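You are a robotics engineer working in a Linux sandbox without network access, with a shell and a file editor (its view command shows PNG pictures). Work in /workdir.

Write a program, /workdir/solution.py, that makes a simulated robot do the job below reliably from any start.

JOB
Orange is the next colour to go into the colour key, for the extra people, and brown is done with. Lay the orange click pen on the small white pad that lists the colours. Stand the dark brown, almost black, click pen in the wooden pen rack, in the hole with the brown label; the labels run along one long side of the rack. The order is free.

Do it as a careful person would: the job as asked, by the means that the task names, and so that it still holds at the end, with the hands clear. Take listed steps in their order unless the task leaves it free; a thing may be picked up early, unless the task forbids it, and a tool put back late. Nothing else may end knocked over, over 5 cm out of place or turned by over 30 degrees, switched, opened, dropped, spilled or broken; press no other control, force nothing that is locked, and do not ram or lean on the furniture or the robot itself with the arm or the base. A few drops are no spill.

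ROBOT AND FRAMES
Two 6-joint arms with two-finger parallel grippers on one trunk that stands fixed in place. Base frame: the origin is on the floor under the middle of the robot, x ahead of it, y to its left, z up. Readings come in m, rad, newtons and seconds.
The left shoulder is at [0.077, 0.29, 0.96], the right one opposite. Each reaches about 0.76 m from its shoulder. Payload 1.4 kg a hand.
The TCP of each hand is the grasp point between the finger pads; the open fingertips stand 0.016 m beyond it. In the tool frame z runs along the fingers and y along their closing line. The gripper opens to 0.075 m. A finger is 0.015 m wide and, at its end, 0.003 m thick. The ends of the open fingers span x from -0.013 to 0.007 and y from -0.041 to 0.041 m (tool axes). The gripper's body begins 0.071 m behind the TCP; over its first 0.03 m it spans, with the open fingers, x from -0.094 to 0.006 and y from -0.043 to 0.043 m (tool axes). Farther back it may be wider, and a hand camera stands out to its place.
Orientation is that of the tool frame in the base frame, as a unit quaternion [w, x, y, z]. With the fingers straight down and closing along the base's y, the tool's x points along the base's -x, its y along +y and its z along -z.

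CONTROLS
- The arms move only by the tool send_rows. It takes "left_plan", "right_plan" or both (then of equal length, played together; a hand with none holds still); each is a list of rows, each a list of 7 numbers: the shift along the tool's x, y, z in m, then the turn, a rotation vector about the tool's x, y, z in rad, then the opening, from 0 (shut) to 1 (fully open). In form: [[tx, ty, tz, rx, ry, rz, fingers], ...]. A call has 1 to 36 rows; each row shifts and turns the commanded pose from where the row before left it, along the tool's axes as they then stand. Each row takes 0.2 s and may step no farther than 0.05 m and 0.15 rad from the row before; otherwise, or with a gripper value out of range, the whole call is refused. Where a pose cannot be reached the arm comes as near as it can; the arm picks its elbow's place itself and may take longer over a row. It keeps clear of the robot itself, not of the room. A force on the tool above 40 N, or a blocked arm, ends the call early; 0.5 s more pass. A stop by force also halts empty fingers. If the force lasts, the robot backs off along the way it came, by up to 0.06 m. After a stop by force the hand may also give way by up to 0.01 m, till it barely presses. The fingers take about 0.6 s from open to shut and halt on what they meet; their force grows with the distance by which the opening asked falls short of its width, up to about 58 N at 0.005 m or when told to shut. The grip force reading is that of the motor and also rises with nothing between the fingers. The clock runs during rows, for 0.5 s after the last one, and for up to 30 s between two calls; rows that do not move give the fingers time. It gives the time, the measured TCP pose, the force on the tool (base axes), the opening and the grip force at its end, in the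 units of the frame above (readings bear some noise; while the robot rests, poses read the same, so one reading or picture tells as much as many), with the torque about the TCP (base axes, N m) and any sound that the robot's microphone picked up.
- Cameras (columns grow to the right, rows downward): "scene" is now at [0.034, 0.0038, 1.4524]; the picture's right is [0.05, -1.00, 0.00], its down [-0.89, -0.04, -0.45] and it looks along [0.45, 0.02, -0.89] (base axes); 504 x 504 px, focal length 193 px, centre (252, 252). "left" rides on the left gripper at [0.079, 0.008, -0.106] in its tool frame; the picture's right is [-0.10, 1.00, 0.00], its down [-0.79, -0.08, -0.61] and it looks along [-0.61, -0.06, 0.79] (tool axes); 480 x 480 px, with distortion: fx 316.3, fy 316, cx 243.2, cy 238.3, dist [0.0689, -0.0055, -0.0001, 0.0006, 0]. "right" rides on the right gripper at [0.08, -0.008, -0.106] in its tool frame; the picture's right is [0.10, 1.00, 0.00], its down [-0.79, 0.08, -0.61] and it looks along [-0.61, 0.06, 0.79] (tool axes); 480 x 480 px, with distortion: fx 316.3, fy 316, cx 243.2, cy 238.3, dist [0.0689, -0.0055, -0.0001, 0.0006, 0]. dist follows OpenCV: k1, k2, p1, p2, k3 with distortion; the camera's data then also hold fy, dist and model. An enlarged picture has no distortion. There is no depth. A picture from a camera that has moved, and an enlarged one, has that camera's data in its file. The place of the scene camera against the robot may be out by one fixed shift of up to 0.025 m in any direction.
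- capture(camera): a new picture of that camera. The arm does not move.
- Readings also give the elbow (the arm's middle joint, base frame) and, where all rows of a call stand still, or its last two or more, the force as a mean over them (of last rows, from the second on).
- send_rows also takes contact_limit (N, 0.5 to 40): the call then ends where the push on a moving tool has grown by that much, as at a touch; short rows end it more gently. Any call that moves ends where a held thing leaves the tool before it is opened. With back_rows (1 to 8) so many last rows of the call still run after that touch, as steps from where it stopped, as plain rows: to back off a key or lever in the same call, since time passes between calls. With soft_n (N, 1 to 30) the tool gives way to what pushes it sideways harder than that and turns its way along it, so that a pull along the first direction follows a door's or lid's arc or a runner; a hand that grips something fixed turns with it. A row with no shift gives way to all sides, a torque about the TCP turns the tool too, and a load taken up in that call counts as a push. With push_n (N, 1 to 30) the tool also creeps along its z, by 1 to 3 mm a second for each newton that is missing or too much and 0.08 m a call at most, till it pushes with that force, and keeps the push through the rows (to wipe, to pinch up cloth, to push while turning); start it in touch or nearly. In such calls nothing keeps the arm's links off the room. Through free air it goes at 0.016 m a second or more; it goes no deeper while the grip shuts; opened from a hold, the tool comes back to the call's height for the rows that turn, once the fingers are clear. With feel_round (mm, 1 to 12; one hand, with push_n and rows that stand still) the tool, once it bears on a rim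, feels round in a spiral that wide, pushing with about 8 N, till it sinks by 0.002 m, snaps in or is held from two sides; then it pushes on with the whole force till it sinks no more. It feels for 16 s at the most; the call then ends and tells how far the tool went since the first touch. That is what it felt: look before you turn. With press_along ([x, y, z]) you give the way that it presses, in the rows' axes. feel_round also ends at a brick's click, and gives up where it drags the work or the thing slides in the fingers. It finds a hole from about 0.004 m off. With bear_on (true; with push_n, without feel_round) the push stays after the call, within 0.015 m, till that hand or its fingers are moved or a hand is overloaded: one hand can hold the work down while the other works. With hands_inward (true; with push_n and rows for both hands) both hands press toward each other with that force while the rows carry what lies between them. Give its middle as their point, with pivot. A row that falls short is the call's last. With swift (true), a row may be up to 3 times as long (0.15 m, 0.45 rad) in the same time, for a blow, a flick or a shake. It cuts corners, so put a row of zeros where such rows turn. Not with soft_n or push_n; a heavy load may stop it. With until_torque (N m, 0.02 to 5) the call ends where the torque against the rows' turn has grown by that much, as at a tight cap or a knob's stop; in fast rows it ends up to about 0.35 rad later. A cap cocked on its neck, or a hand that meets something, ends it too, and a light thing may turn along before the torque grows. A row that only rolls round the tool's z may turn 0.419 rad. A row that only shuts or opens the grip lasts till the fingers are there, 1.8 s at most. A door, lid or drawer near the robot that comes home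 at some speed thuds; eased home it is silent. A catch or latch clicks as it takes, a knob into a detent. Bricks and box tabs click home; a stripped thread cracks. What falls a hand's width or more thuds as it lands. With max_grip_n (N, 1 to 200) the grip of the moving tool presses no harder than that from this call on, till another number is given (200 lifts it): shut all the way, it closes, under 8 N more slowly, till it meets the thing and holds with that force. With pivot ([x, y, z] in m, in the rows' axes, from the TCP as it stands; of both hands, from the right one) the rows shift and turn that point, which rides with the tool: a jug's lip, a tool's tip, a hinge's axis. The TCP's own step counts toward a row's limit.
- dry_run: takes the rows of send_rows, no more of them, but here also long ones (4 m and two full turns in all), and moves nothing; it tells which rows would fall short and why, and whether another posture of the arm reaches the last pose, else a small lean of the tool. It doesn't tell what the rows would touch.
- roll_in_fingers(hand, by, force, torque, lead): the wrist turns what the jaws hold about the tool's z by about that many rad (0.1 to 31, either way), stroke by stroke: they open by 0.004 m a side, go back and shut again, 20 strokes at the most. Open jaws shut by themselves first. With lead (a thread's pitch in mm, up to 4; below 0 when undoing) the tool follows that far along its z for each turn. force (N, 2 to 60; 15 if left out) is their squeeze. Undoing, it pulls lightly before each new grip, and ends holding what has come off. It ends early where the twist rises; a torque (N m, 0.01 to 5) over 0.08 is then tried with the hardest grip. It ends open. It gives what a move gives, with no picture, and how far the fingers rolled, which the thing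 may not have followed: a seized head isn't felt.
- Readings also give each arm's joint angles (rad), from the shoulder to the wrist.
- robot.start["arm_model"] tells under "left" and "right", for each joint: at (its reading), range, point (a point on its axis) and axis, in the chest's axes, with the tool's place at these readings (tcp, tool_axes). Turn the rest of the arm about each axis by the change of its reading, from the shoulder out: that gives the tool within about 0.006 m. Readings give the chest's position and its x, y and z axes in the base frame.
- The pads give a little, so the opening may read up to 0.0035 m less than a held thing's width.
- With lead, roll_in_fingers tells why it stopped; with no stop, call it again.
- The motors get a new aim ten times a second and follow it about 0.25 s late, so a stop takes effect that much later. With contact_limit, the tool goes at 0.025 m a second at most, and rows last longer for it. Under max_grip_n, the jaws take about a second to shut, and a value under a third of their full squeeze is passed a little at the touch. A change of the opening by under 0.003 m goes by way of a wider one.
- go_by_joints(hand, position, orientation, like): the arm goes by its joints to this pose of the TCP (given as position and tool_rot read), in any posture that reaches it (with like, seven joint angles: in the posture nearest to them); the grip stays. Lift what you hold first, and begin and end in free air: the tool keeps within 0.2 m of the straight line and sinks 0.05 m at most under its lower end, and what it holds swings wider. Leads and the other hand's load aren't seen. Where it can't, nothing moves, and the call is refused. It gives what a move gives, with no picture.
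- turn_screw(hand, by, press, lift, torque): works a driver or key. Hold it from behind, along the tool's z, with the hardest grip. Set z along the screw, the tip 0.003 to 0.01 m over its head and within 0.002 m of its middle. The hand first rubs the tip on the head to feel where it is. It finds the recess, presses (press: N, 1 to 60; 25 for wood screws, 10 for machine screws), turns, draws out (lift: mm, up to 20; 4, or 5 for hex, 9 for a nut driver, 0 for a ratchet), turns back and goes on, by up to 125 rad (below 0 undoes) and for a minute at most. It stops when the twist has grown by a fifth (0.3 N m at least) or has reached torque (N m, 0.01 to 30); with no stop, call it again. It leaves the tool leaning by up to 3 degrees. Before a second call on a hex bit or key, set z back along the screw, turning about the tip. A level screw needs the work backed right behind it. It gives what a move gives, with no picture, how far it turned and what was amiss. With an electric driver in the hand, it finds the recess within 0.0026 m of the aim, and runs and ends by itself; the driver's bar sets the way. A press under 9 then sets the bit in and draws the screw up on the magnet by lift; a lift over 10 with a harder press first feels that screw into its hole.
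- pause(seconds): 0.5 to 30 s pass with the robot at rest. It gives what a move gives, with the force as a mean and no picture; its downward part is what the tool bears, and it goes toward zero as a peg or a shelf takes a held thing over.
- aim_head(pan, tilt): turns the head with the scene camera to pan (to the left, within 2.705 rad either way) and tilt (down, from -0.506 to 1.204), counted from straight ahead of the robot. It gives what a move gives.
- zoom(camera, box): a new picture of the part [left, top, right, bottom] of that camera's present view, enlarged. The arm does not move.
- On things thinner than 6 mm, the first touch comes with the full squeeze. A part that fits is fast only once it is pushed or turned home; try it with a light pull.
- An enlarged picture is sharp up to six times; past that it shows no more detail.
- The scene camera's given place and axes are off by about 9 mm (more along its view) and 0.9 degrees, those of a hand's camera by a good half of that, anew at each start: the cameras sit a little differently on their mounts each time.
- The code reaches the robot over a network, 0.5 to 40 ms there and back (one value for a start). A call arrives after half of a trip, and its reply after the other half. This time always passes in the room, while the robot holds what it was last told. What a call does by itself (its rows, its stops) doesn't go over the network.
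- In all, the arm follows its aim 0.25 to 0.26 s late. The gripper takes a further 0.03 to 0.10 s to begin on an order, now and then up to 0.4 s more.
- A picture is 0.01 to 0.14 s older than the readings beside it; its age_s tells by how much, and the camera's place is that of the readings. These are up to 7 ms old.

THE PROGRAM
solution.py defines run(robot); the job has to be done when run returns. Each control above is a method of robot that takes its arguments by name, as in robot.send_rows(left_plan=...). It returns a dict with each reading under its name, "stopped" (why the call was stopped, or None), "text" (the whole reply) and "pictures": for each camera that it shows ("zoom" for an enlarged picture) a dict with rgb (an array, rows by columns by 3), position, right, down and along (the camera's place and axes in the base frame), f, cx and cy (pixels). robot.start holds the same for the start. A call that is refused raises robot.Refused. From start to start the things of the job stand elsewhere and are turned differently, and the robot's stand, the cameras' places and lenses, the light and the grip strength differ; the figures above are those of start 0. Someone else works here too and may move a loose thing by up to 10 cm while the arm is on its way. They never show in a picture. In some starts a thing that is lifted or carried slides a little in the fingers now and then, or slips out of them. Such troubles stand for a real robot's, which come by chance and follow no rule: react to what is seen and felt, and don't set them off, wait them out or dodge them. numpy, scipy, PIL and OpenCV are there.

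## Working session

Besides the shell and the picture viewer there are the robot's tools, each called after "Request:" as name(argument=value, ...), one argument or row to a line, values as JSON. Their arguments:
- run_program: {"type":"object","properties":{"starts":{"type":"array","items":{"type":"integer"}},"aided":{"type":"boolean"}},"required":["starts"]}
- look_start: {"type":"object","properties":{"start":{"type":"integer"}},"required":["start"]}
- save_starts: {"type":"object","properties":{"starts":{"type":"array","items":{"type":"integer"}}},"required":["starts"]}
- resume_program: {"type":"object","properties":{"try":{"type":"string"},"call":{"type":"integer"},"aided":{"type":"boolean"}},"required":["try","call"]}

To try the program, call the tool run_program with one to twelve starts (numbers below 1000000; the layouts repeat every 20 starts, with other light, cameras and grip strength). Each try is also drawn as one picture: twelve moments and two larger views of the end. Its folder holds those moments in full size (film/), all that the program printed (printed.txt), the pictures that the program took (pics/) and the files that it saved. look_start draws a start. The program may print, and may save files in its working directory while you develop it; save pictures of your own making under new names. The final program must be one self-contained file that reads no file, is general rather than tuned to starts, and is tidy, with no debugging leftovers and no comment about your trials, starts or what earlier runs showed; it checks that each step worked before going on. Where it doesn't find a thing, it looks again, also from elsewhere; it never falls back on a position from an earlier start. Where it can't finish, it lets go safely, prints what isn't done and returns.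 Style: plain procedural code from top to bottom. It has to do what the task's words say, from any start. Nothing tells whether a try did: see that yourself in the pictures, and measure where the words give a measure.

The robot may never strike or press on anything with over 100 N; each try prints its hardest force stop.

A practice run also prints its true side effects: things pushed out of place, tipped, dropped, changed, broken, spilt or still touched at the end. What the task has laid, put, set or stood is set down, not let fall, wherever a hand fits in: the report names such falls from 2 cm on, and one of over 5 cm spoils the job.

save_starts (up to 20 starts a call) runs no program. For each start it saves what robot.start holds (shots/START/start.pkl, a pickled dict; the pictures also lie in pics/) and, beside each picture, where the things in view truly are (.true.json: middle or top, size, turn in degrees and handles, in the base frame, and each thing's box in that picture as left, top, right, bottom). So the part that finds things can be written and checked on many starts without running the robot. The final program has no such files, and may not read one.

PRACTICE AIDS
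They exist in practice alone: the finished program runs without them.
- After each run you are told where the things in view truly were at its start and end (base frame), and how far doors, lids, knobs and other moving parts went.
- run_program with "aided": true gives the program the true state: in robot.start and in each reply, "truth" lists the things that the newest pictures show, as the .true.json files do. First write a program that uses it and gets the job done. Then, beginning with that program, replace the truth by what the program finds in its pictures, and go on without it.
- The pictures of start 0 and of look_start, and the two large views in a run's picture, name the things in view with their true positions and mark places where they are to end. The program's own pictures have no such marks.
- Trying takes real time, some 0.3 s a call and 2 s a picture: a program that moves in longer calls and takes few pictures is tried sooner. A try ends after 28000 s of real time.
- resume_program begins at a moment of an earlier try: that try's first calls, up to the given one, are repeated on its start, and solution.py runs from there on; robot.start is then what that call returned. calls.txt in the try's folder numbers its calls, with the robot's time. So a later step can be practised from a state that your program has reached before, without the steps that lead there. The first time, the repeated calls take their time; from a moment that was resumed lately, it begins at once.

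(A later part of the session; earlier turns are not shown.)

```bash
cd /workdir; ls; cat main.py
```

```text
dev
main.py
pics
runs
shots
solution.py
start0
"""Lay the orange pen on the colour key pad and stand the brown pen in the rack.

The head camera makes a map of the desk. The hand cameras find their true pose in that
map from the wood grain, which takes out the error of the arms' readings. Both the head
camera and the left hand's camera watch the brown pen on its way into the hole.
"""
from itertools import product

import cv2
import numpy as np
from scipy.optimize import least_squares
from scipy.spatial.transform import Rotation

UP = np.array([0.0, 0.0, 1.0])
DEG = np.pi / 180

# Sizes of the things, in m. Places along a pen are counted from its tip.
DESK = 0.76
PEN_RADIUS, PEN_LENGTH, PEN_MIDDLE = 0.005, 0.143, 0.069
PAD_HALF, PAD_THICKNESS = np.array([0.0745, 0.0525]), 0.007
RACK_HALF, RACK_FOOT_HALF = np.array([0.11, 0.019]), np.array([0.11, 0.036])
RACK_TOP, HOLE_HALF, HOLE_DEPTH = DESK + 0.058, 0.007, 0.048
HOLES = (np.arange(8) - 3.5) * 0.026

# The hand, in its tool frame, and the arm.
FULL_OPENING, PICK_OPENING, GRIP_FORCE = 0.075, 0.03, 30
PINCH = np.array([0.0005, 0.0, 0.0115])
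FINGERTIP_CORNER, FINGERTIP_SPAN = np.array([0.005, 0.0, 0.016]), 0.080
FINGERS_DOWN = np.diag([-1.0, 1.0, -1.0])
PARK = {"left": np.array([0.25, 0.47, 1.0]), "right": np.array([0.25, -0.47, 1.0])}
JOINTS = [0, 1, 3, 4, 5, 6]
STICTION = np.array([0.005, 0.020, 0.018, 0.009, 0.005, 0.005])
DITHER = STICTION * [1, 1, -1, 1, 1, 1]

# The map of the desk: one cell is a millimetre, rows run along x and columns along y.
CELL, MAP_ORIGIN, MAP_SHAPE = 0.001, np.array([0.10, -0.60]), (800, 1200)


class Trouble(Exception):
    """A step did not work out, and the job has to go on from a fresh look at the desk."""


# ---------------------------------------------------------------- geometry

def unit(v):
    return v / np.linalg.norm(v, axis=-1, keepdims=True)


def heading(yaw):
    return np.stack([np.cos(yaw), np.sin(yaw), np.zeros_like(yaw)], -1)


def yaw_of(v):
    return np.arctan2(v[..., 1], v[..., 0])


def angle_between(a, b):
    return np.arccos(np.clip(np.sum(unit(a) * unit(b), -1), -1, 1))


def about(axis, angle):
    """Rotation matrices about the x (0), y (1) or z (2) axis."""
    i, j = (axis + 1) % 3, (axis + 2) % 3
    m = np.zeros(np.shape(angle) + (3, 3))
    m[..., axis, axis] = 1
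    m[..., i, i] = m[..., j, j] = np.cos(angle)
    m[..., j, i] = np.sin(angle)
    m[..., i, j] = -np.sin(angle)
    return m


def rotated(rot, v):
    return (rot @ np.asarray(v)[..., None])[..., 0]


def rotvec(rot):
    return Rotation.from_matrix(rot).as_rotvec()


def matrix(vector):
    return Rotation.from_rotvec(vector).as_matrix()


def grid(*values):
    """Every combination of the values, one to a row."""
    return np.stack(np.meshgrid(*values, indexing="ij"), -1).reshape(-1, len(values))


def ramp(x, zero, one):
    return np.clip((x - zero) / (one - zero), 0, 1)


def pen_frame(axis, back):
    """A pen's frame: x towards its tip, z towards the side from which the hand holds it."""
    axis, back = np.broadcast_arrays(unit(axis), back)
    side = unit(np.cross(back, axis))
    return np.stack([axis, side, np.cross(axis, side)], -1)


def middle_of(pen):
    return pen["tip"] - PEN_MIDDLE * pen["axis"]


def on_thing(pose, local, z):
    """Points given in the frame of a thing at (x, y, yaw), for one pose or for many."""
    x, y, yaw = (pose[..., i, None] for i in range(3))
    u, v = local[:, 0], local[:, 1]
    return np.stack(np.broadcast_arrays(x + u * np.cos(yaw) - v * np.sin(yaw),
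                                        y + u * np.sin(yaw) + v * np.cos(yaw), z), -1)


def in_thing(pose, points):
    """The x and y of points in the frame of a thing at (x, y, yaw)."""
    return (points[..., :2] - pose[:2]) @ about(2, pose[2])[:2, :2]


def best_of(score, candidates, count=1):
    values = np.concatenate([score(candidates[i:i + 2000]) for i in range(0, len(candidates), 2000)])
    return candidates[np.argsort(-values)[:count]]


def polish(score, x, steps):
    """Climb to the nearest peak of a score; gives the place and the score there."""
    pattern = grid(*[[0, -1, 1]] * len(x)) * steps
    for scale in 0.5 ** np.arange(5):
        for _ in range(12):
            values = score(x + pattern * scale)
            k = values.argmax()
            x = x + pattern[k] * scale
            if k == 0:
                break
    return x, values[k]


def search(score, candidates, steps, count=8):
    if len(candidates) == 0:
        return None, -np.inf
    return max((polish(score, x, steps) for x in best_of(score, candidates, count)), key=lambda r: r[1])


# ---------------------------------------------------------------- arm model

def read_arm(start, hand):
    """The arm's link lengths and limits, and the state that is kept for it."""
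    model, chest = start["arm_model"][hand], np.array(start["chest position"])
    point, axis, at = np.array(model["point"]) + chest, np.array(model["axis"]), model["at"]
    sign = np.sign(axis[0, 2])
    out, fore = heading(sign * at[0]), point[4] - point[3]
    wrist = point[5] + axis[5] * ((point[6] - point[5]) @ axis[5])
    return {"name": hand, "sign": sign, "base": np.r_[point[0, :2], point[1, 2]],
            "shoulder": (point[1] - point[0]) @ out, "upper": np.linalg.norm(point[3] - point[1]),
            "fore": np.linalg.norm(fore), "bend": np.arctan2(fore @ out, fore[2]) - at[1] - at[3],
            "wrist": np.linalg.norm(wrist - point[4]),
            "tool": (model["tcp"] + chest - wrist) @ np.array(model["tool_axes"]),
            "limits": np.array(model["range"])[JOINTS].T,
            "sag": np.zeros(6), "opening": FULL_OPENING, "held": None,
            "shift": np.zeros(3), "twist": np.eye(3), "eye": None}


def forward(arm, q):
    """The TCP's place and rotation at these joint angles."""
    plane, pitch = about(2, arm["sign"] * q[..., 0]), q[..., 1:4].sum(-1)
    links = ((arm["upper"], q[..., 1]), (arm["fore"], q[..., 1] + q[..., 2] + arm["bend"]), (arm["wrist"], pitch))
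    out = arm["shoulder"] + sum(length * np.sin(angle) for length, angle in links)
    up = sum(length * np.cos(angle) for length, angle in links)
    rot = (plane @ about(1, pitch) @ about(0, arm["sign"] * (q[..., 4] - np.pi / 2))
           @ about(2, arm["sign"] * q[..., 5]))
    return arm["base"] + rotated(plane, np.stack([out, 0 * out, up], -1)) + rot @ arm["tool"], rot


def inverse(arm, place, rot):
    """Joint angles for a pose, and their least distance from a limit (below 0: out of reach)."""
    wrist = place - rot @ arm["tool"] - arm["base"]
    yaw = yaw_of(wrist)
    m = about(2, -yaw) @ rot
    pitch = np.arctan2(m[..., 0, 2], m[..., 2, 2]) % (2 * np.pi)
    out = np.hypot(wrist[..., 0], wrist[..., 1]) - arm["shoulder"] - arm["wrist"] * np.sin(pitch)
    up = wrist[..., 2] - arm["wrist"] * np.cos(pitch)
    cosine = (out ** 2 + up ** 2 - arm["upper"] ** 2 - arm["fore"] ** 2) / (2 * arm["upper"] * arm["fore"])
    fold = np.arccos(np.clip(cosine, -1, 1))
    lift = np.arctan2(out, up) - np.arctan2(arm["fore"] * np.sin(fold), arm["upper"] + arm["fore"] * np.cos(fold))
    elbow = fold - arm["bend"]
    q = np.stack([arm["sign"] * yaw, lift, elbow, pitch - lift - elbow,
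                  np.pi / 2 - arm["sign"] * np.arcsin(np.clip(m[..., 1, 2], -1, 1)),
                  arm["sign"] * np.arctan2(m[..., 1, 0], m[..., 1, 1])], -1)
    slack = np.minimum(q - arm["limits"][0], arm["limits"][1] - q).min(-1)
    return q, np.minimum(slack, (0.945 - cosine) * 2)


def slack_at(arm, place, rot):
    return inverse(arm, place - arm["shift"], rot)[1]


def joints_for(arm, place, rot):
    """Joint angles for a pose in the map. Near the limits the place goes before the rotation."""
    place, rot = place - arm["shift"], arm["twist"].T @ rot
    q = inverse(arm, place, rot)[0]
    low, high = arm["limits"][0] + [0.05, 0.05, 0.12, 0.05, 0.05, 0.05], arm["limits"][1] - 0.05
    if np.all((q > low) & (q < high)):
        return q

    def misfit(x):
        got_place, got_rot = forward(arm, x)
        return np.r_[(got_place - place) * 30, rotvec(got_rot @ rot.T)]

    return least_squares(misfit, np.clip(q, low + 0.01, high - 0.01), bounds=(low, high), xtol=1e-4).x


def pose_in_map(arm, place, rot):
    return place + arm["shift"], arm["twist"] @ rot


def read_pose(job, arm):
    w, x, y, z = job["reading"][arm["name"] + "_tool_rot"]
    return np.array(job["reading"][arm["name"] + "_position"]), Rotation.from_quat([x, y, z, w]).as_matrix()


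def tool_pose(job, arm):
    return pose_in_map(arm, *read_pose(job, arm))


def finger_corners(opening, side):
    inner = opening / 2
    return np.array([[x, side * y, z] for xs, ys, z in (((-0.004, 0.005), (inner, inner + 0.004), 0.016),
                                                       ((-0.06, 0.006), (inner, inner + 0.03), -0.055))
                     for x in xs for y in ys])


def hand_points(opening):
    """Points all over the fingers, the gripper's body and the camera."""
    corners = [finger_corners(opening, side) for side in (-1, 1)]
    fingers = [c[:4] + t * (c[4:] - c[:4]) for c in corners for t in np.linspace(0, 1, 5)]
    body = grid(np.linspace(-0.094, 0.006, 6), np.linspace(-0.05, 0.05, 6), [-0.071, -0.1])
    camera = grid([0.03, 0.065, 0.096], [-0.022, 0.022], [-0.092, -0.124])
    return np.concatenate(fingers + [body, camera])


def pen_points(tip, axis):
    return tip - np.linspace(0, PEN_LENGTH, 12)[:, None] * axis


def rack_gap(job, points):
    """How far points are from the rack and from a pen that stands in it."""
    if job["rack"] is None:
        return np.full(points.shape[:-1], np.inf)
    flat, gaps = np.abs(in_thing(job["rack"], points)), []
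    for half, top in ((RACK_HALF, RACK_TOP), (RACK_FOOT_HALF, DESK + 0.012)):
        outside = np.concatenate([flat - half, points[..., 2:] - top], -1)
        gaps.append(np.linalg.norm(np.maximum(outside, 0), axis=-1) + np.minimum(outside.max(-1), 0))
    if job["standing"] is not None:
        away = points - job["standing"]
        away[..., 2] = np.maximum(away[..., 2] - (PEN_LENGTH - HOLE_DEPTH), 0)
        gaps.append(np.linalg.norm(away, axis=-1) - 0.015)
    return np.min(gaps, 0)


def placed(points, place, rot):
    """Points of the tool frame at one pose of the tool or at many."""
    return place[..., None, :] + points @ np.swapaxes(rot, -1, -2)


# ---------------------------------------------------------------- motion

def call(job, control, **arguments):
    reply = getattr(job["robot"], control)(**arguments)
    if "left_position" in reply:
        job["reading"] = reply
    return reply


def reset_command(job, arm):
    """Put the commanded pose where the hand is, so that later rows start from a known pose."""
    place, rot = read_pose(job, arm)
    arm["q"] = inverse(arm, place, rot)[0]
    x, y, z, w = Rotation.from_matrix(rot).as_quat().tolist()
    try:
        call(job, "go_by_joints", hand=arm["name"], position=place.tolist(), orientation=[w, x, y, z],
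             like=job["reading"][arm["name"] + "_joint angles"])
    except job["robot"].Refused:
        pass


def send(job, arm, path, stride=0.03):
    """Command the arm through a list of joint angles."""
    q, rows = arm["q"], []
    place, rot = forward(arm, q)
    for goal in path:
        goal_place, goal_rot = forward(arm, goal)
        count = int(max(np.linalg.norm(goal_place - place) / stride, np.abs(goal - q).max() / 0.13,
                        np.linalg.norm(rotvec(rot.T @ goal_rot)) / 0.125)) + 1
        for next_place, next_rot in zip(*forward(arm, np.linspace(q, goal, count + 1)[1:])):
            rows.append([*(rot.T @ (next_place - place)).tolist(), *rotvec(rot.T @ next_rot).tolist(),
                         arm["opening"] / FULL_OPENING])
            place, rot = next_place, next_rot
        q = goal
    for i in range(0, len(rows), 36):
        reply = call(job, "send_rows", **{arm["name"] + "_plan": rows[i:i + 36]})
        if reply["stopped"] or "out of reach" in reply["text"]:
            reset_command(job, arm)
            raise Trouble(f"the {arm['name']} arm stopped: {reply['stopped'] or 'out of reach'}")
    arm["q"] = q


def set_grip(job, arm, opening):
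    arm["opening"] = opening
    call(job, "send_rows", max_grip_n=GRIP_FORCE, **{arm["name"] + "_plan": [[0] * 6 + [opening / FULL_OPENING]]})


def holds_pen(job, arm):
    return arm["opening"] == 0 and 0.003 < job["reading"][arm["name"] + "_width"] < 0.016


def check_hold(job, arm):
    if not holds_pen(job, arm):
        raise Trouble("the pen is not between the fingers")


def line(arm, start, place, rot, step=0.02):
    """Joint angles along a straight line from the pose at start to a pose in the map."""
    goal = joints_for(arm, place, rot)
    first = pose_in_map(arm, *forward(arm, start))[0]
    count = int(max(np.linalg.norm(place - first) / step, np.abs(goal - start).max() / 0.1)) + 1
    share = np.linspace(0, 1, count + 1)[1:, None]
    rots = pose_in_map(arm, *forward(arm, start + share * (goal - start)))[1]
    return [joints_for(arm, p, r) for p, r in zip(first + share * (place - first), rots)]


def shift_by(job, arm, offset, stride=0.015):
    place, rot = pose_in_map(arm, *forward(arm, arm["q"]))
    send(job, arm, line(arm, arm["q"], place + offset, rot), stride)


def travel(job, arm, place, rot):
    """Go to a pose in free air, no higher on the way than the desk and the rack call for."""
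< truncated lines 354-500 >
..."pictures"]["zoom"]
              for u in size // 2 - 3 * side // 2 + side * np.arange(3).astype(object)]
             for v in (size // 2 - side, size // 2)]
    rgb = np.vstack([np.hstack([tile["rgb"] for tile in row]) for row in tiles])
    return dict(make_view(dict(tiles[0][0], rgb=rgb)), axes=job["head"]["axes"], place=job["head"]["place"].copy())


def grain_map(view, reach=np.inf):
    """The wood grain seen from straight above, and where it is seen."""
    cells = spots(DESK, CELL)
    light, wood, seen = sample(view, cells, "light", "wood", "seen")
    usable = (wood * seen > 0.9) & (np.linalg.norm(cells - view["place"], axis=-1) < reach)
    usable = cv2.erode(usable.astype(np.uint8), np.ones((5, 5))).astype(np.float32)

    def smooth(image, sigma):
        return cv2.GaussianBlur(image * usable, (0, 0), sigma) / (cv2.GaussianBlur(usable, (0, 0), sigma) + 1e-4)

    band = smooth(light, 1) - smooth(light, 4)
    return band / np.sqrt(smooth(band * band, 8) + 1e-4) * usable, usable


def match_grain(job, view, reach):
    """Places on the desk as a view has them, and where the map has the same grain."""
    grain, usable = grain_map(view, 3.3 * (view["place"][2] - DESK))
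    half = 16
    edge = half + reach
    whole = cv2.blur(usable, (2 * half + 1,) * 2)[edge:-edge, edge:-edge] > 0.8
    step = int(np.clip(np.sqrt(whole.sum() / 150), 6, 24))
    pairs = []
    for i, j in np.argwhere(whole[::step, ::step]) * step + edge:
        fit = cv2.matchTemplate(job["grain"][i - edge:i + edge + 1, j - edge:j + edge + 1],
                                grain[i - half:i + half + 1, j - half:j + half + 1], cv2.TM_CCORR)
        a, b = np.unravel_index(fit.argmax(), fit.shape)
        if 0 < a < 2 * reach and 0 < b < 2 * reach and fit[a, b] > 0.15 * (2 * half + 1) ** 2:
            fine = [(t[2] - t[0]) / (2 * (2 * t[1] - t[0] - t[2])) for t in (fit[a - 1:a + 2, b], fit[a, b - 1:b + 2])]
            pairs.append([[i, j], [i + a + fine[0] - reach, j + b + fine[1] - reach]])
    if len(pairs) < 12:
        return None
    pairs = np.array(pairs)
    agree = cv2.findHomography(pairs[:, 0], pairs[:, 1], cv2.RANSAC, 2.5 if reach > 20 else 1.2, maxIters=5000)[1]
    pairs = pairs[agree[:, 0] > 0] * CELL + MAP_ORIGIN
    return (np.c_[pairs[:, 0], np.full(len(pairs), DESK)], pairs[:, 1]) if len(pairs) >= 10 else None


def register(job, view):
    """The view with its camera's true pose in the map, or None if the grain does not tell it."""
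    axes, place = view["axes"], view["place"]
    for reach in (48, 10, 4):
        matches = match_grain(job, view, reach)
        if matches is None:
            return None
        sight = (matches[0] - view["place"]) @ view["axes"].T @ axes

        def misfit(x):
            hits = at_height(place + x[3:], sight @ matrix(x[:3]).T, DESK)
            return np.r_[(hits[:, :2] - matches[1]).ravel() / 0.0005, x[:3] / 0.04, x[3:] / 0.015]

        fit = least_squares(misfit, np.zeros(6), loss="soft_l1")
        view = dict(view, axes=axes @ matrix(fit.x[:3]).T, place=place + fit.x[3:])
    sure = len(sight) >= 20 and np.sqrt(np.mean(fit.fun[:-6] ** 2)) < 2
    return view if sure and np.linalg.norm(fit.x[:3]) < 12 * DEG and np.linalg.norm(fit.x[3:]) < 0.06 else None


def find_fingertips(view):
    """The point midway between the open fingers' ends, in the camera's frame, or None."""
    big = cv2.resize(view["rgb"], None, fx=3, fy=3, interpolation=cv2.INTER_CUBIC)
    body = np.s_[-150:, 450:-450]
    own = np.median(big[body], (0, 1))
    big *= own.mean() / own
    grey = (np.ptp(big, axis=-1) < 8 + 0.2 * big.max(-1)) & (big.mean(-1) < 2.2 * own.mean() + 15)
    labels = cv2.connectedComponents(cv2.morphologyEx(grey.astype(np.uint8), cv2.MORPH_OPEN, np.ones((5, 5))))[1]
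    hand = labels == np.bincount(labels[body].ravel(), minlength=2)[1:].argmax() + 1
    pixels = []
    for left, right in ((300, 720), (740, 1200)):
        rows, columns = np.nonzero(hand[420:, left:right])
        if len(rows) == 0:
            return None
        pixels.append([columns[rows < rows.min() + 9].mean() + left + 0.5, rows.min() + 420])
    a, b = rays(view, np.array(pixels) / 3)
    depth = np.linalg.lstsq(np.c_[-a, b], FINGERTIP_SPAN * view["tool"][:, 1], rcond=None)[0]
    skew = np.linalg.norm(b * depth[1] - a * depth[0] - FINGERTIP_SPAN * view["tool"][:, 1])
    return view["axes"] @ (a * depth[0] + b * depth[1]) / 2 if skew < 0.002 else None


def hand_view(job, arm):
    picture = call(job, "capture", camera=arm["name"])["pictures"][arm["name"]]
    return dict(make_view(picture), tool=read_pose(job, arm)[1])


def calibrate_eye(job, arm):
    """Find how the hand's camera sits on its mount, from two pictures of the fingers that agree."""
    found = []
    for offset in ([0, 0, 0], [0.03, 0, 0], [0, 0.03, 0], [-0.05, 0, 0], [0, -0.06, 0], [0.05, 0, 0]):
        if any(offset):
            shift_by(job, arm, np.array(offset), 0.03)
        view = hand_view(job, arm)
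        tips, rot = find_fingertips(view), view["axes"] @ view["tool"]
        if tips is None:
            continue
        place = tips - rot @ FINGERTIP_CORNER
        for other in found:
            if np.linalg.norm(other - place) < 0.0025:
                arm["eye"] = ((other + place) / 2, rot)
                return
        if np.linalg.norm(place - view["axes"] @ (read_pose(job, arm)[0] - view["place"])) < 0.03:
            found.append(place)
    raise Trouble(f"the {arm['name']} fingers do not show clearly")


def look(job, arm):
    """A picture of the hand's camera, placed in the map. It updates where the hand truly is."""
    view = hand_view(job, arm)
    eye_place, eye_rot = arm["eye"]
    own = dict(view, axes=eye_rot, place=-eye_place @ eye_rot)
    opening = job["reading"][arm["name"] + "_width"]
    hidden = np.zeros(view["seen"].shape, np.uint8)
    for part in (finger_corners(opening, -1), finger_corners(opening, 1), grid([0.006, -0.09], [-0.1, 0.1], [-0.056])):
        cv2.fillConvexPoly(hidden, cv2.convexHull(project(own, part).clip(-999, 999).astype(np.int32)), 1)
    hidden[int(project(own, np.array([0.0, 0.0, -0.056]))[1]):] = 1
    view["seen"] = 1 - cv2.dilate(hidden, np.ones((7, 7))).astype(np.float32)
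    place, rot = tool_pose(job, arm)
    guess = dict(view, axes=eye_rot @ rot.T, place=place - rot @ eye_rot.T @ eye_place)
    view = register(job, guess)
    if view is None:
        return dict(guess, sure=False)
    place, rot = read_pose(job, arm)
    arm["shift"] = view["place"] + eye_place @ view["axes"] - place
    arm["twist"] = view["axes"].T @ eye_rot @ rot.T
    return dict(view, sure=True)


# ---------------------------------------------------------------- finding the things

def pen_score(view, colour, tips, axes):
    """How well pens at these poses fit the picture, from 0 to about 1."""
    side = unit(np.cross(axes, tips - PEN_MIDDLE * axes - view["place"]))

    def strip(layer, first, last, count, across):
        points = (tips[:, None, None] - np.linspace(first, last, count)[:, None, None] * axes[:, None, None]
                  + np.array(across)[:, None] * side[:, None, None])
        return seen_mean(*sample(view, points, layer, "seen"))

    def stands_out(layer, first, last, count):
        return (strip(layer, first, last, count, [-0.004, -0.002, 0, 0.002, 0.004])
                - strip(layer, first, last, count, [-0.008, -0.006, 0.006, 0.008]))

    core = [-0.002, 0, 0.002]
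    grip = stands_out("dark", 0.014, 0.040, 6)
    barrel = stands_out("orange" if colour == "orange" else "plain", 0.043, 0.130, 12)
    joint = strip("grey", 0.034, 0.0405, 4, core) - strip("grey", 0.0425, 0.049, 4, core)
    ends = (strip("plain", 0.001, 0.007, 4, [0]) - strip("plain", -0.007, -0.001, 4, [0])
            + strip("plain", 0.136, 0.142, 4, [0]) - strip("plain", 0.146, 0.152, 4, [0])) / 2
    way = strip("grey", 0.014, 0.040, 6, core) - strip("grey", 0.103, 0.129, 6, core)
    return 0.4 * np.minimum(grip, barrel) + 0.15 * (grip + barrel) + 0.1 * (joint + ends + way)


def surface_at(job, point):
    on_pad = job["pad"] is not None and np.all(np.abs(in_thing(job["pad"], point)) < PAD_HALF)
    return DESK + PAD_THICKNESS * on_pad


def find_pen(job, view, colour, near=None):
    """The lying pen of that colour, or None. The search starts from the pens' grey grips."""
    points = spots(DESK + PEN_RADIUS, 0.003, near, 0.18)
    grey, seen = sample(view, points, "grey", "seen")
    grips = points[(cv2.blur(grey * seen, (3, 3)) > 0.4) & (cv2.blur(grey, (13, 13)) < 0.6)]

    def pose(x, surface):
        axes = heading(x[..., 2])
        return x * [1, 1, 0] + (surface + PEN_RADIUS) * UP + 0.027 * axes, axes

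    steps = [0.0015, 0.0015, 1.5 * DEG]
    x, score = search(lambda c: pen_score(view, colour, *pose(c, DESK)),
                      with_yaws(grips, np.arange(0, 360, 4) * DEG), steps, count=20)
    if score < 0.35:
        return None
    tip, axis = pose(x, DESK)
    surface = surface_at(job, tip - PEN_MIDDLE * axis)
    if surface > DESK:
        x[:2] = at_height(view["place"], tip - 0.027 * axis - view["place"], surface + PEN_RADIUS)[:2]
        tip, axis = pose(polish(lambda c: pen_score(view, colour, *pose(c, surface)), x, steps)[0], surface)
    return {"tip": tip, "axis": axis, "score": score}


def pad_score(view, poses):
    """How well the pad's outline fits: white just inside of all its edges, and not outside."""
    def ring(margin):
        (a, b), along = PAD_HALF + margin, np.linspace(-0.85, 0.85, 9)
        local = np.r_[grid(along * a, [b]), grid(along * a, [-b]), grid([a], along * b), grid([-a], along * b)]
        return sample(view, on_thing(poses, local, DESK + PAD_THICKNESS), "white", "seen")

    total, weight = 0, 0
    for margin in (0.0015, 0.005):
        (inside, seen_in), (outside, seen_out) = ring(-margin), ring(margin)
        total, weight = total + ((inside - outside) * seen_in * seen_out).mean(1), weight + (seen_in * seen_out).mean(1)
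    return total / np.maximum(weight, 0.9)


def find_pad(view, near=None):
    """The pad's x, y and the yaw of its long side, or None."""
    points = spots(DESK + PAD_THICKNESS, 0.005, near, 0.15)
    white, seen = sample(view, points, "white", "seen")
    middles = points[cv2.blur(white * seen, (15, 15)) > 0.5 * cv2.blur(seen, (15, 15)) + 0.05]
    pose, score = search(lambda c: pad_score(view, c), with_yaws(middles, np.arange(0, 180, 5) * DEG),
                         [0.002, 0.002, 2 * DEG])
    return pose if score > 0.6 else None


def rack_score(view, poses, z, across):
    """How much lighter the rack's top is than its holes, that far to both sides of their edges."""
    ways = np.array([[1, 0], [-1, 0], [0, 1], [0, -1]])
    edges = (ways * HOLE_HALF)[:, None] + ways[:, None, ::-1] * np.array([-0.003, 0, 0.003])[:, None]
    light = []
    for offset in (across, -across):
        local = (np.c_[HOLES, 0 * HOLES][:, None, None] + edges + offset * ways[:, None]).reshape(-1, 2)
        value, seen = sample(view, on_thing(poses, local, z), "light", "seen")
        light.append(np.where(seen > 0.99, value, np.nan).reshape(len(poses), 8, 4, 3))
    contrast = np.nan_to_num(np.clip(light[0] - light[1], 0, 1.3)).mean(3)
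    return (contrast.min(2) + contrast.mean(2)).mean(1) / 2


def refine_rack(view, pose):
    for across, steps in ((0.003, [0.002, 0.002, 1.5 * DEG]), (0.0008, [0.0005, 0.0005, 0.3 * DEG])):
        pose, score = polish(lambda c: rack_score(view, c, RACK_TOP, across), pose, steps)
    return pose, score


def find_rack(view, near=None):
    """The rack's x, y and the yaw of its long side, or None."""
    points = spots(RACK_TOP, 0.004, near, 0.15)
    light, white = sample(view, points, "light", "white")
    pale = (light > np.log(400)) & (white < 0.5)
    middles = points[pale & (cv2.blur(pale.astype(np.float32), (7, 7)) < 0.93)]
    pose, score = search(lambda c: rack_score(view, c, RACK_TOP, 0.004),
                         with_yaws(middles, np.arange(0, 180, 4) * DEG), [0.002, 0.002, 2 * DEG], count=30)
    return refine_rack(view, pose)[0] if score > 0.35 else None


def brown_hole(view, rack):
    """The middle of the opening of the hole with the brown label, or None if no such label shows."""
    side = np.sign(in_thing(rack, view["place"])[1])
    local = grid(HOLES, [side * RACK_HALF[1]])[:, None] + grid([-0.006, 0, 0.006], [0])
    band, text = (np.median(sample(view, on_thing(rack, local.reshape(-1, 2), RACK_TOP - depth).reshape(8, 3, 3),
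                                   "rgb")[0], 1) for depth in (0.0135, 0.020))
    paper = np.median(text.max(1))
    r, g, b = (band / paper).T
    brown = (r > 0.15) & (r < 0.7) & (g > 0.42 * r) & (g < 0.8 * r) & (b < 0.72 * r)
    labelled = np.sum((g > r) | (b > r)) >= 2
    return on_thing(rack, grid(HOLES[brown], [0]), RACK_TOP)[0] if labelled and brown.sum() == 1 else None


def calibrate_head(job, view, rack):
    """Correct the head camera's height, which sets the map's scale, by the spacing of the holes."""
    def pose(x):
        way = x[:, :3] * [1, 1, 0] + RACK_TOP * UP - view["place"]
        return np.c_[(view["place"] + way * (1 + x[:, 3:] / way[:, 2:]))[:, :2], x[:, 2]]

    x = polish(lambda c: rack_score(view, pose(c), RACK_TOP + c[:, 3:], 0.0008), np.r_[rack, 0],
               [0.0004, 0.0004, 0.2 * DEG, 0.008])[0]
    job["head"]["place"][2] -= x[3]


def find_free_desk(view):
    """For each cell of the map, how far it is from anything but bare desk."""
    bare = cv2.medianBlur((sample(view, spots(DESK, CELL), "wood")[0] > 0.5).astype(np.uint8), 5)
    bare[sample(view, spots(DESK, CELL), "orange")[0] > 0.9] = 0
    small = cv2.morphologyEx(1 - bare, cv2.MORPH_OPEN, np.ones((4, 4)))
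    return 1 - small


def survey(job):
    """Park both hands and find all the things anew."""
    for arm in job["arms"].values():
        park(job, arm)
    view = scene_view(job)
    rack = find_rack(view)
    if rack is not None and not job["calibrated"]:
        calibrate_head(job, zoom_on(job, "scene", job["head"], np.r_[rack[:2], RACK_TOP], 5), rack)
        view["place"], job["calibrated"] = job["head"]["place"].copy(), True
        rack = find_rack(view)
    job.update(view=view, grain=grain_map(view)[0], bare=find_free_desk(view), rack=rack, pad=find_pad(view),
               hole=None if rack is None else brown_hole(view, rack))
    job["pens"] = {colour: find_pen(job, view, colour) for colour in ("orange", "brown")}


def new_job(robot):
    job = {"robot": robot, "reading": robot.start, "rack": None, "pad": None, "standing": None, "calibrated": False,
           "arms": {hand: read_arm(robot.start, hand) for hand in ("right", "left")}}
    for arm in job["arms"].values():
        reset_command(job, arm)
    call(job, "aim_head", pan=0.0, tilt=1.03)
    job["head"] = make_view(call(job, "capture", camera="scene")["pictures"]["scene"])
    return job
```

```bash
cd /workdir; ls dev runs; cat dev/rec.py dev/t_survey.py dev/tile.py dev/vis.py
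```

```text
dev:
__pycache__
an1.py
an2.py
an3.py
an4.py
an5.py
an6.py
cams.py
feas.py
kin.py
mot.py
rec.py
sheet.py
sheet_left0.png
sheet_left1.png
sheet_right0.png
sheet_right1.png
sheet_scene0.png
sheet_scene1.png
sheet_scene2.png
sheet_scene3.png
t.png
t_survey.py
tile.py
vis.py

runs:
002_start16
003_start0
004_start0
005_start0
006_start0
006_start1
006_start2
006_start3
007_start1
008_start12


# ---- dev recorder
import pickle as _pickle, time as _time, traceback as _tb
class _Rec:
    def __init__(s, robot):
        s._r = robot; s.start = robot.start; s.Refused = robot.Refused; s.log = [('start', {}, robot.start)]
    def __getattr__(s, n):
        def f(**k):
            r = getattr(s._r, n)(**k); s.log.append((n, k, r)); return r
        return f
    def tag(s, t): s.log.append(('tag', t, None))
_run = run
def run(robot):
    import sys
    np.set_printoptions(precision=4, suppress=True, linewidth=200)
    r = _Rec(robot); t = _time.time()
    with open('trace.txt', 'w', buffering=1) as f:
        globals()['_trace'] = f; globals()['_rec'] = r
        try: _run(r)
        except Exception: print(_tb.format_exc())
        finally: _pickle.dump(r.log, open('log.pkl', 'wb')); print('real', round(_time.time() - t), file=f)
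def T(*a):
    print(len([1 for e in _rec.log if e[0] != 'tag']) - 1, *a, file=_trace)

def run(robot):
    job = new_job(robot)
    survey(job)
    T(job['rack'], job['pad'], job['hole'], job['pens'], job['head']['place'])
    for arm in job['arms'].values():
        calibrate_eye(job, arm); T(arm['name'], arm['eye'][0])
import sys,cv2,numpy as np,os
def tile(ims,n,out,labels=None,size=None):
    H=max(i.shape[0] for i in ims);W=max(i.shape[1] for i in ims)
    o=[]
    for k,i in enumerate(ims):
        c=np.zeros((H,W,3),np.uint8);c[:i.shape[0],:i.shape[1]]=i if i.ndim==3 else i[...,None]
        if size: c=cv2.resize(c,(size,int(size*H/W)),interpolation=cv2.INTER_AREA)
        if labels: cv2.putText(c,str(labels[k]),(4,16),0,0.5,(0,255,255),1)
        o.append(c)
    while len(o)%n:o.append(0*o[0])
    cv2.imwrite(out,np.vstack([np.hstack(o[i:i+n]) for i in range(0,len(o),n)]))
if __name__=='__main__':
    n=int(sys.argv[1]);size=int(sys.argv[2]);fs=sys.argv[3:]
    tile([cv2.imread(f) for f in fs],n,'dev/t.png',[f.split('/')[1][:3]+' '+os.path.basename(f)[:-4] for f in fs],size or None)
import numpy as np,cv2,pickle
def load(d): return pickle.load(open(d+'/log.pkl','rb'))
def tagged(log):
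    tag=None;last=None
    for n,k,r in log:
        if n=='tag': tag=k;continue
        if 'left_position' in r: last=r
        if n in('capture','zoom'): yield tag,k['camera'],list(r['pictures'].values())[0],last
def cam(p):
    R=np.array([p['right'],p['down'],p['along']],float);u,_,v=np.linalg.svd(R)
    return dict(R=u@v,c=np.array(p['position'],float),K=np.array([[p['f'],0,p['cx']],[0,p.get('fy',p['f']),p['cy']],[0,0,1.]]),D=np.array(p.get('dist',np.zeros(5)),float),rgb=p['rgb'])
def proj(c,P):
    P=np.asarray(P,float);v=(P-c['c'])@c['R'].T;x=v[...,:2]/np.maximum(v[...,2:],1e-3);r2=np.minimum((x**2).sum(-1,keepdims=True),4)
    x=x*(1+c['D'][0]*r2+c['D'][1]*r2**2);return x*np.diag(c['K'])[:2]+c['K'][:2,2]
def ortho(c,x0,x1,y0,y1,res,z=0.76):
    X,Y=np.meshgrid(np.arange(x1,x0,-res),np.arange(y1,y0,-res),indexing='ij');uv=(proj(c,np.stack([X,Y,0*X+z],-1))-0.5).astype(np.float32)
    h,w=c['rgb'].shape[:2];ok=(uv[...,0]>0)&(uv[...,0]<w-1)&(uv[...,1]>0)&(uv[...,1]<h-1)
    return cv2.remap(c['rgb'],uv[...,0],uv[...,1],cv2.INTER_LINEAR),ok
from scipy.optimize import least_squares
from scipy.spatial.transform import Rotation as Rot
RES=0.001;X1,Y1,NX,NY=0.85,0.55,750,1050
def gridpts(z=0.76):
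    X,Y=np.meshgrid(X1-RES*np.arange(NX),Y1-RES*np.arange(NY),indexing='ij');return np.stack([X,Y,0*X+z],-1)
G=gridpts()
def top(c,blur=0):
    uv=(proj(c,G)-0.5).astype(np.float32);h,w=c['rgb'].shape[:2];ok=(uv[...,0]>0)&(uv[...,0]<w-1)&(uv[...,1]>0)&(uv[...,1]<h-1)&((G-c['c'])@c['R'][2]>0.03)
    im=cv2.GaussianBlur(c['rgb'],(0,0),blur) if blur else c['rgb']
    return cv2.remap(im,uv[...,0],uv[...,1],cv2.INTER_LINEAR),ok
def wood(im):
    f=im.astype(np.float32)+4;return (f[...,2]/f[...,0]<0.55)&(f[...,1]/f[...,0]<0.85)
def grain(im,ok):
    ok=cv2.erode((ok&wood(cv2.GaussianBlur(im,(0,0),1))).astype(np.uint8),np.ones((5,5))).astype(np.float32)
    g=np.log(im[...,:2].astype(np.float32).sum(-1)+20)
    sm=lambda a,s:cv2.GaussianBlur(a*ok,(0,0),s)/(cv2.GaussianBlur(ok,(0,0),s)+1e-4)
    b=sm(g,1.0)-sm(g,4);return b/np.sqrt(sm(b*b,8)+1e-4)*ok,ok
def register(c,ref,verbose=False):
    c=dict(c);c0=dict(c)
    for search in(45,10,4):
        im,ok=top(c,1.0);ok&=np.linalg.norm(G-c['c'],axis=-1)<3*(c['c'][2]-0.76);g,ok=grain(im,ok);h=16;P=[];U=[];S=[]
        cover=cv2.blur(ok,(2*h+1,2*h+1));step=int(np.clip(np.sqrt((cover>0.8).sum()/150),6,24))
        for i in range(h+search,NX-h-search,step):
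            for j in range(h+search,NY-h-search,step):
                if cover[i,j]<0.8: continue
                m=cv2.matchTemplate(ref[i-h-search:i+h+search+1,j-h-search:j+h+search+1],g[i-h:i+h+1,j-h:j+h+1],cv2.TM_CCORR)/(2*h+1)**2
                a,b=np.unravel_index(m.argmax(),m.shape)
                if not(0<a<2*search and 0<b<2*search) or m[a,b]<0.15: continue
                da=(m[a+1,b]-m[a-1,b])/(2*(2*m[a,b]-m[a+1,b]-m[a-1,b]));db=(m[a,b+1]-m[a,b-1])/(2*(2*m[a,b]-m[a,b+1]-m[a,b-1]))
                U.append(G[i,j]);P.append(G[i,j]-RES*np.array([a+da-search,b+db-search,0]));S.append(m[a,b])
        if len(P)<8: return None
        P=np.array(P);U=np.array(U)
        H,inl=cv2.findHomography(U[:,:2]*1000,P[:,:2]*1000,cv2.RANSAC,2.5 if search>20 else 1.2,maxIters=5000)
        if H is None: return None
        inl=inl[:,0]>0;rays=(U[inl]-c['c'])@c['R'].T
        def mk(x): return dict(c,R=c0['R']@Rot.from_rotvec(x[:3]).as_matrix().T,c=c0['c']+x[3:])
        def res(x):
            k=mk(x);d=rays@k['R'];Q=k['c']+d*((0.76-k['c'][2])/d[:,2:]);return np.r_[((Q-P[inl])[:,:2]/0.0005).ravel(),x[:3]/0.08,x[3:]/0.03]
        s=least_squares(res,np.zeros(6),loss='soft_l1');c=mk(s.x)
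        if verbose: print('   ',search,len(P),inl.sum(),np.round(np.median(np.array(S)[inl]),2),np.round(np.sqrt(np.mean(s.fun[:-6]**2))*0.5,2),np.degrees(s.x[:3]).round(1),(s.x[3:]*1000).round(1))
    c['x']=s.x;c['n']=(inl.sum(),len(P));c['rms']=np.sqrt(np.mean(s.fun[:-6]**2))*0.5
    return c
def mosaic(cams):
    M=np.zeros((NX,NY,3),np.uint8);OK=np.zeros((NX,NY),bool)
    for c in cams:
        o,ok=top(c);M[ok]=o[ok];OK|=ok
    return M,OK
```

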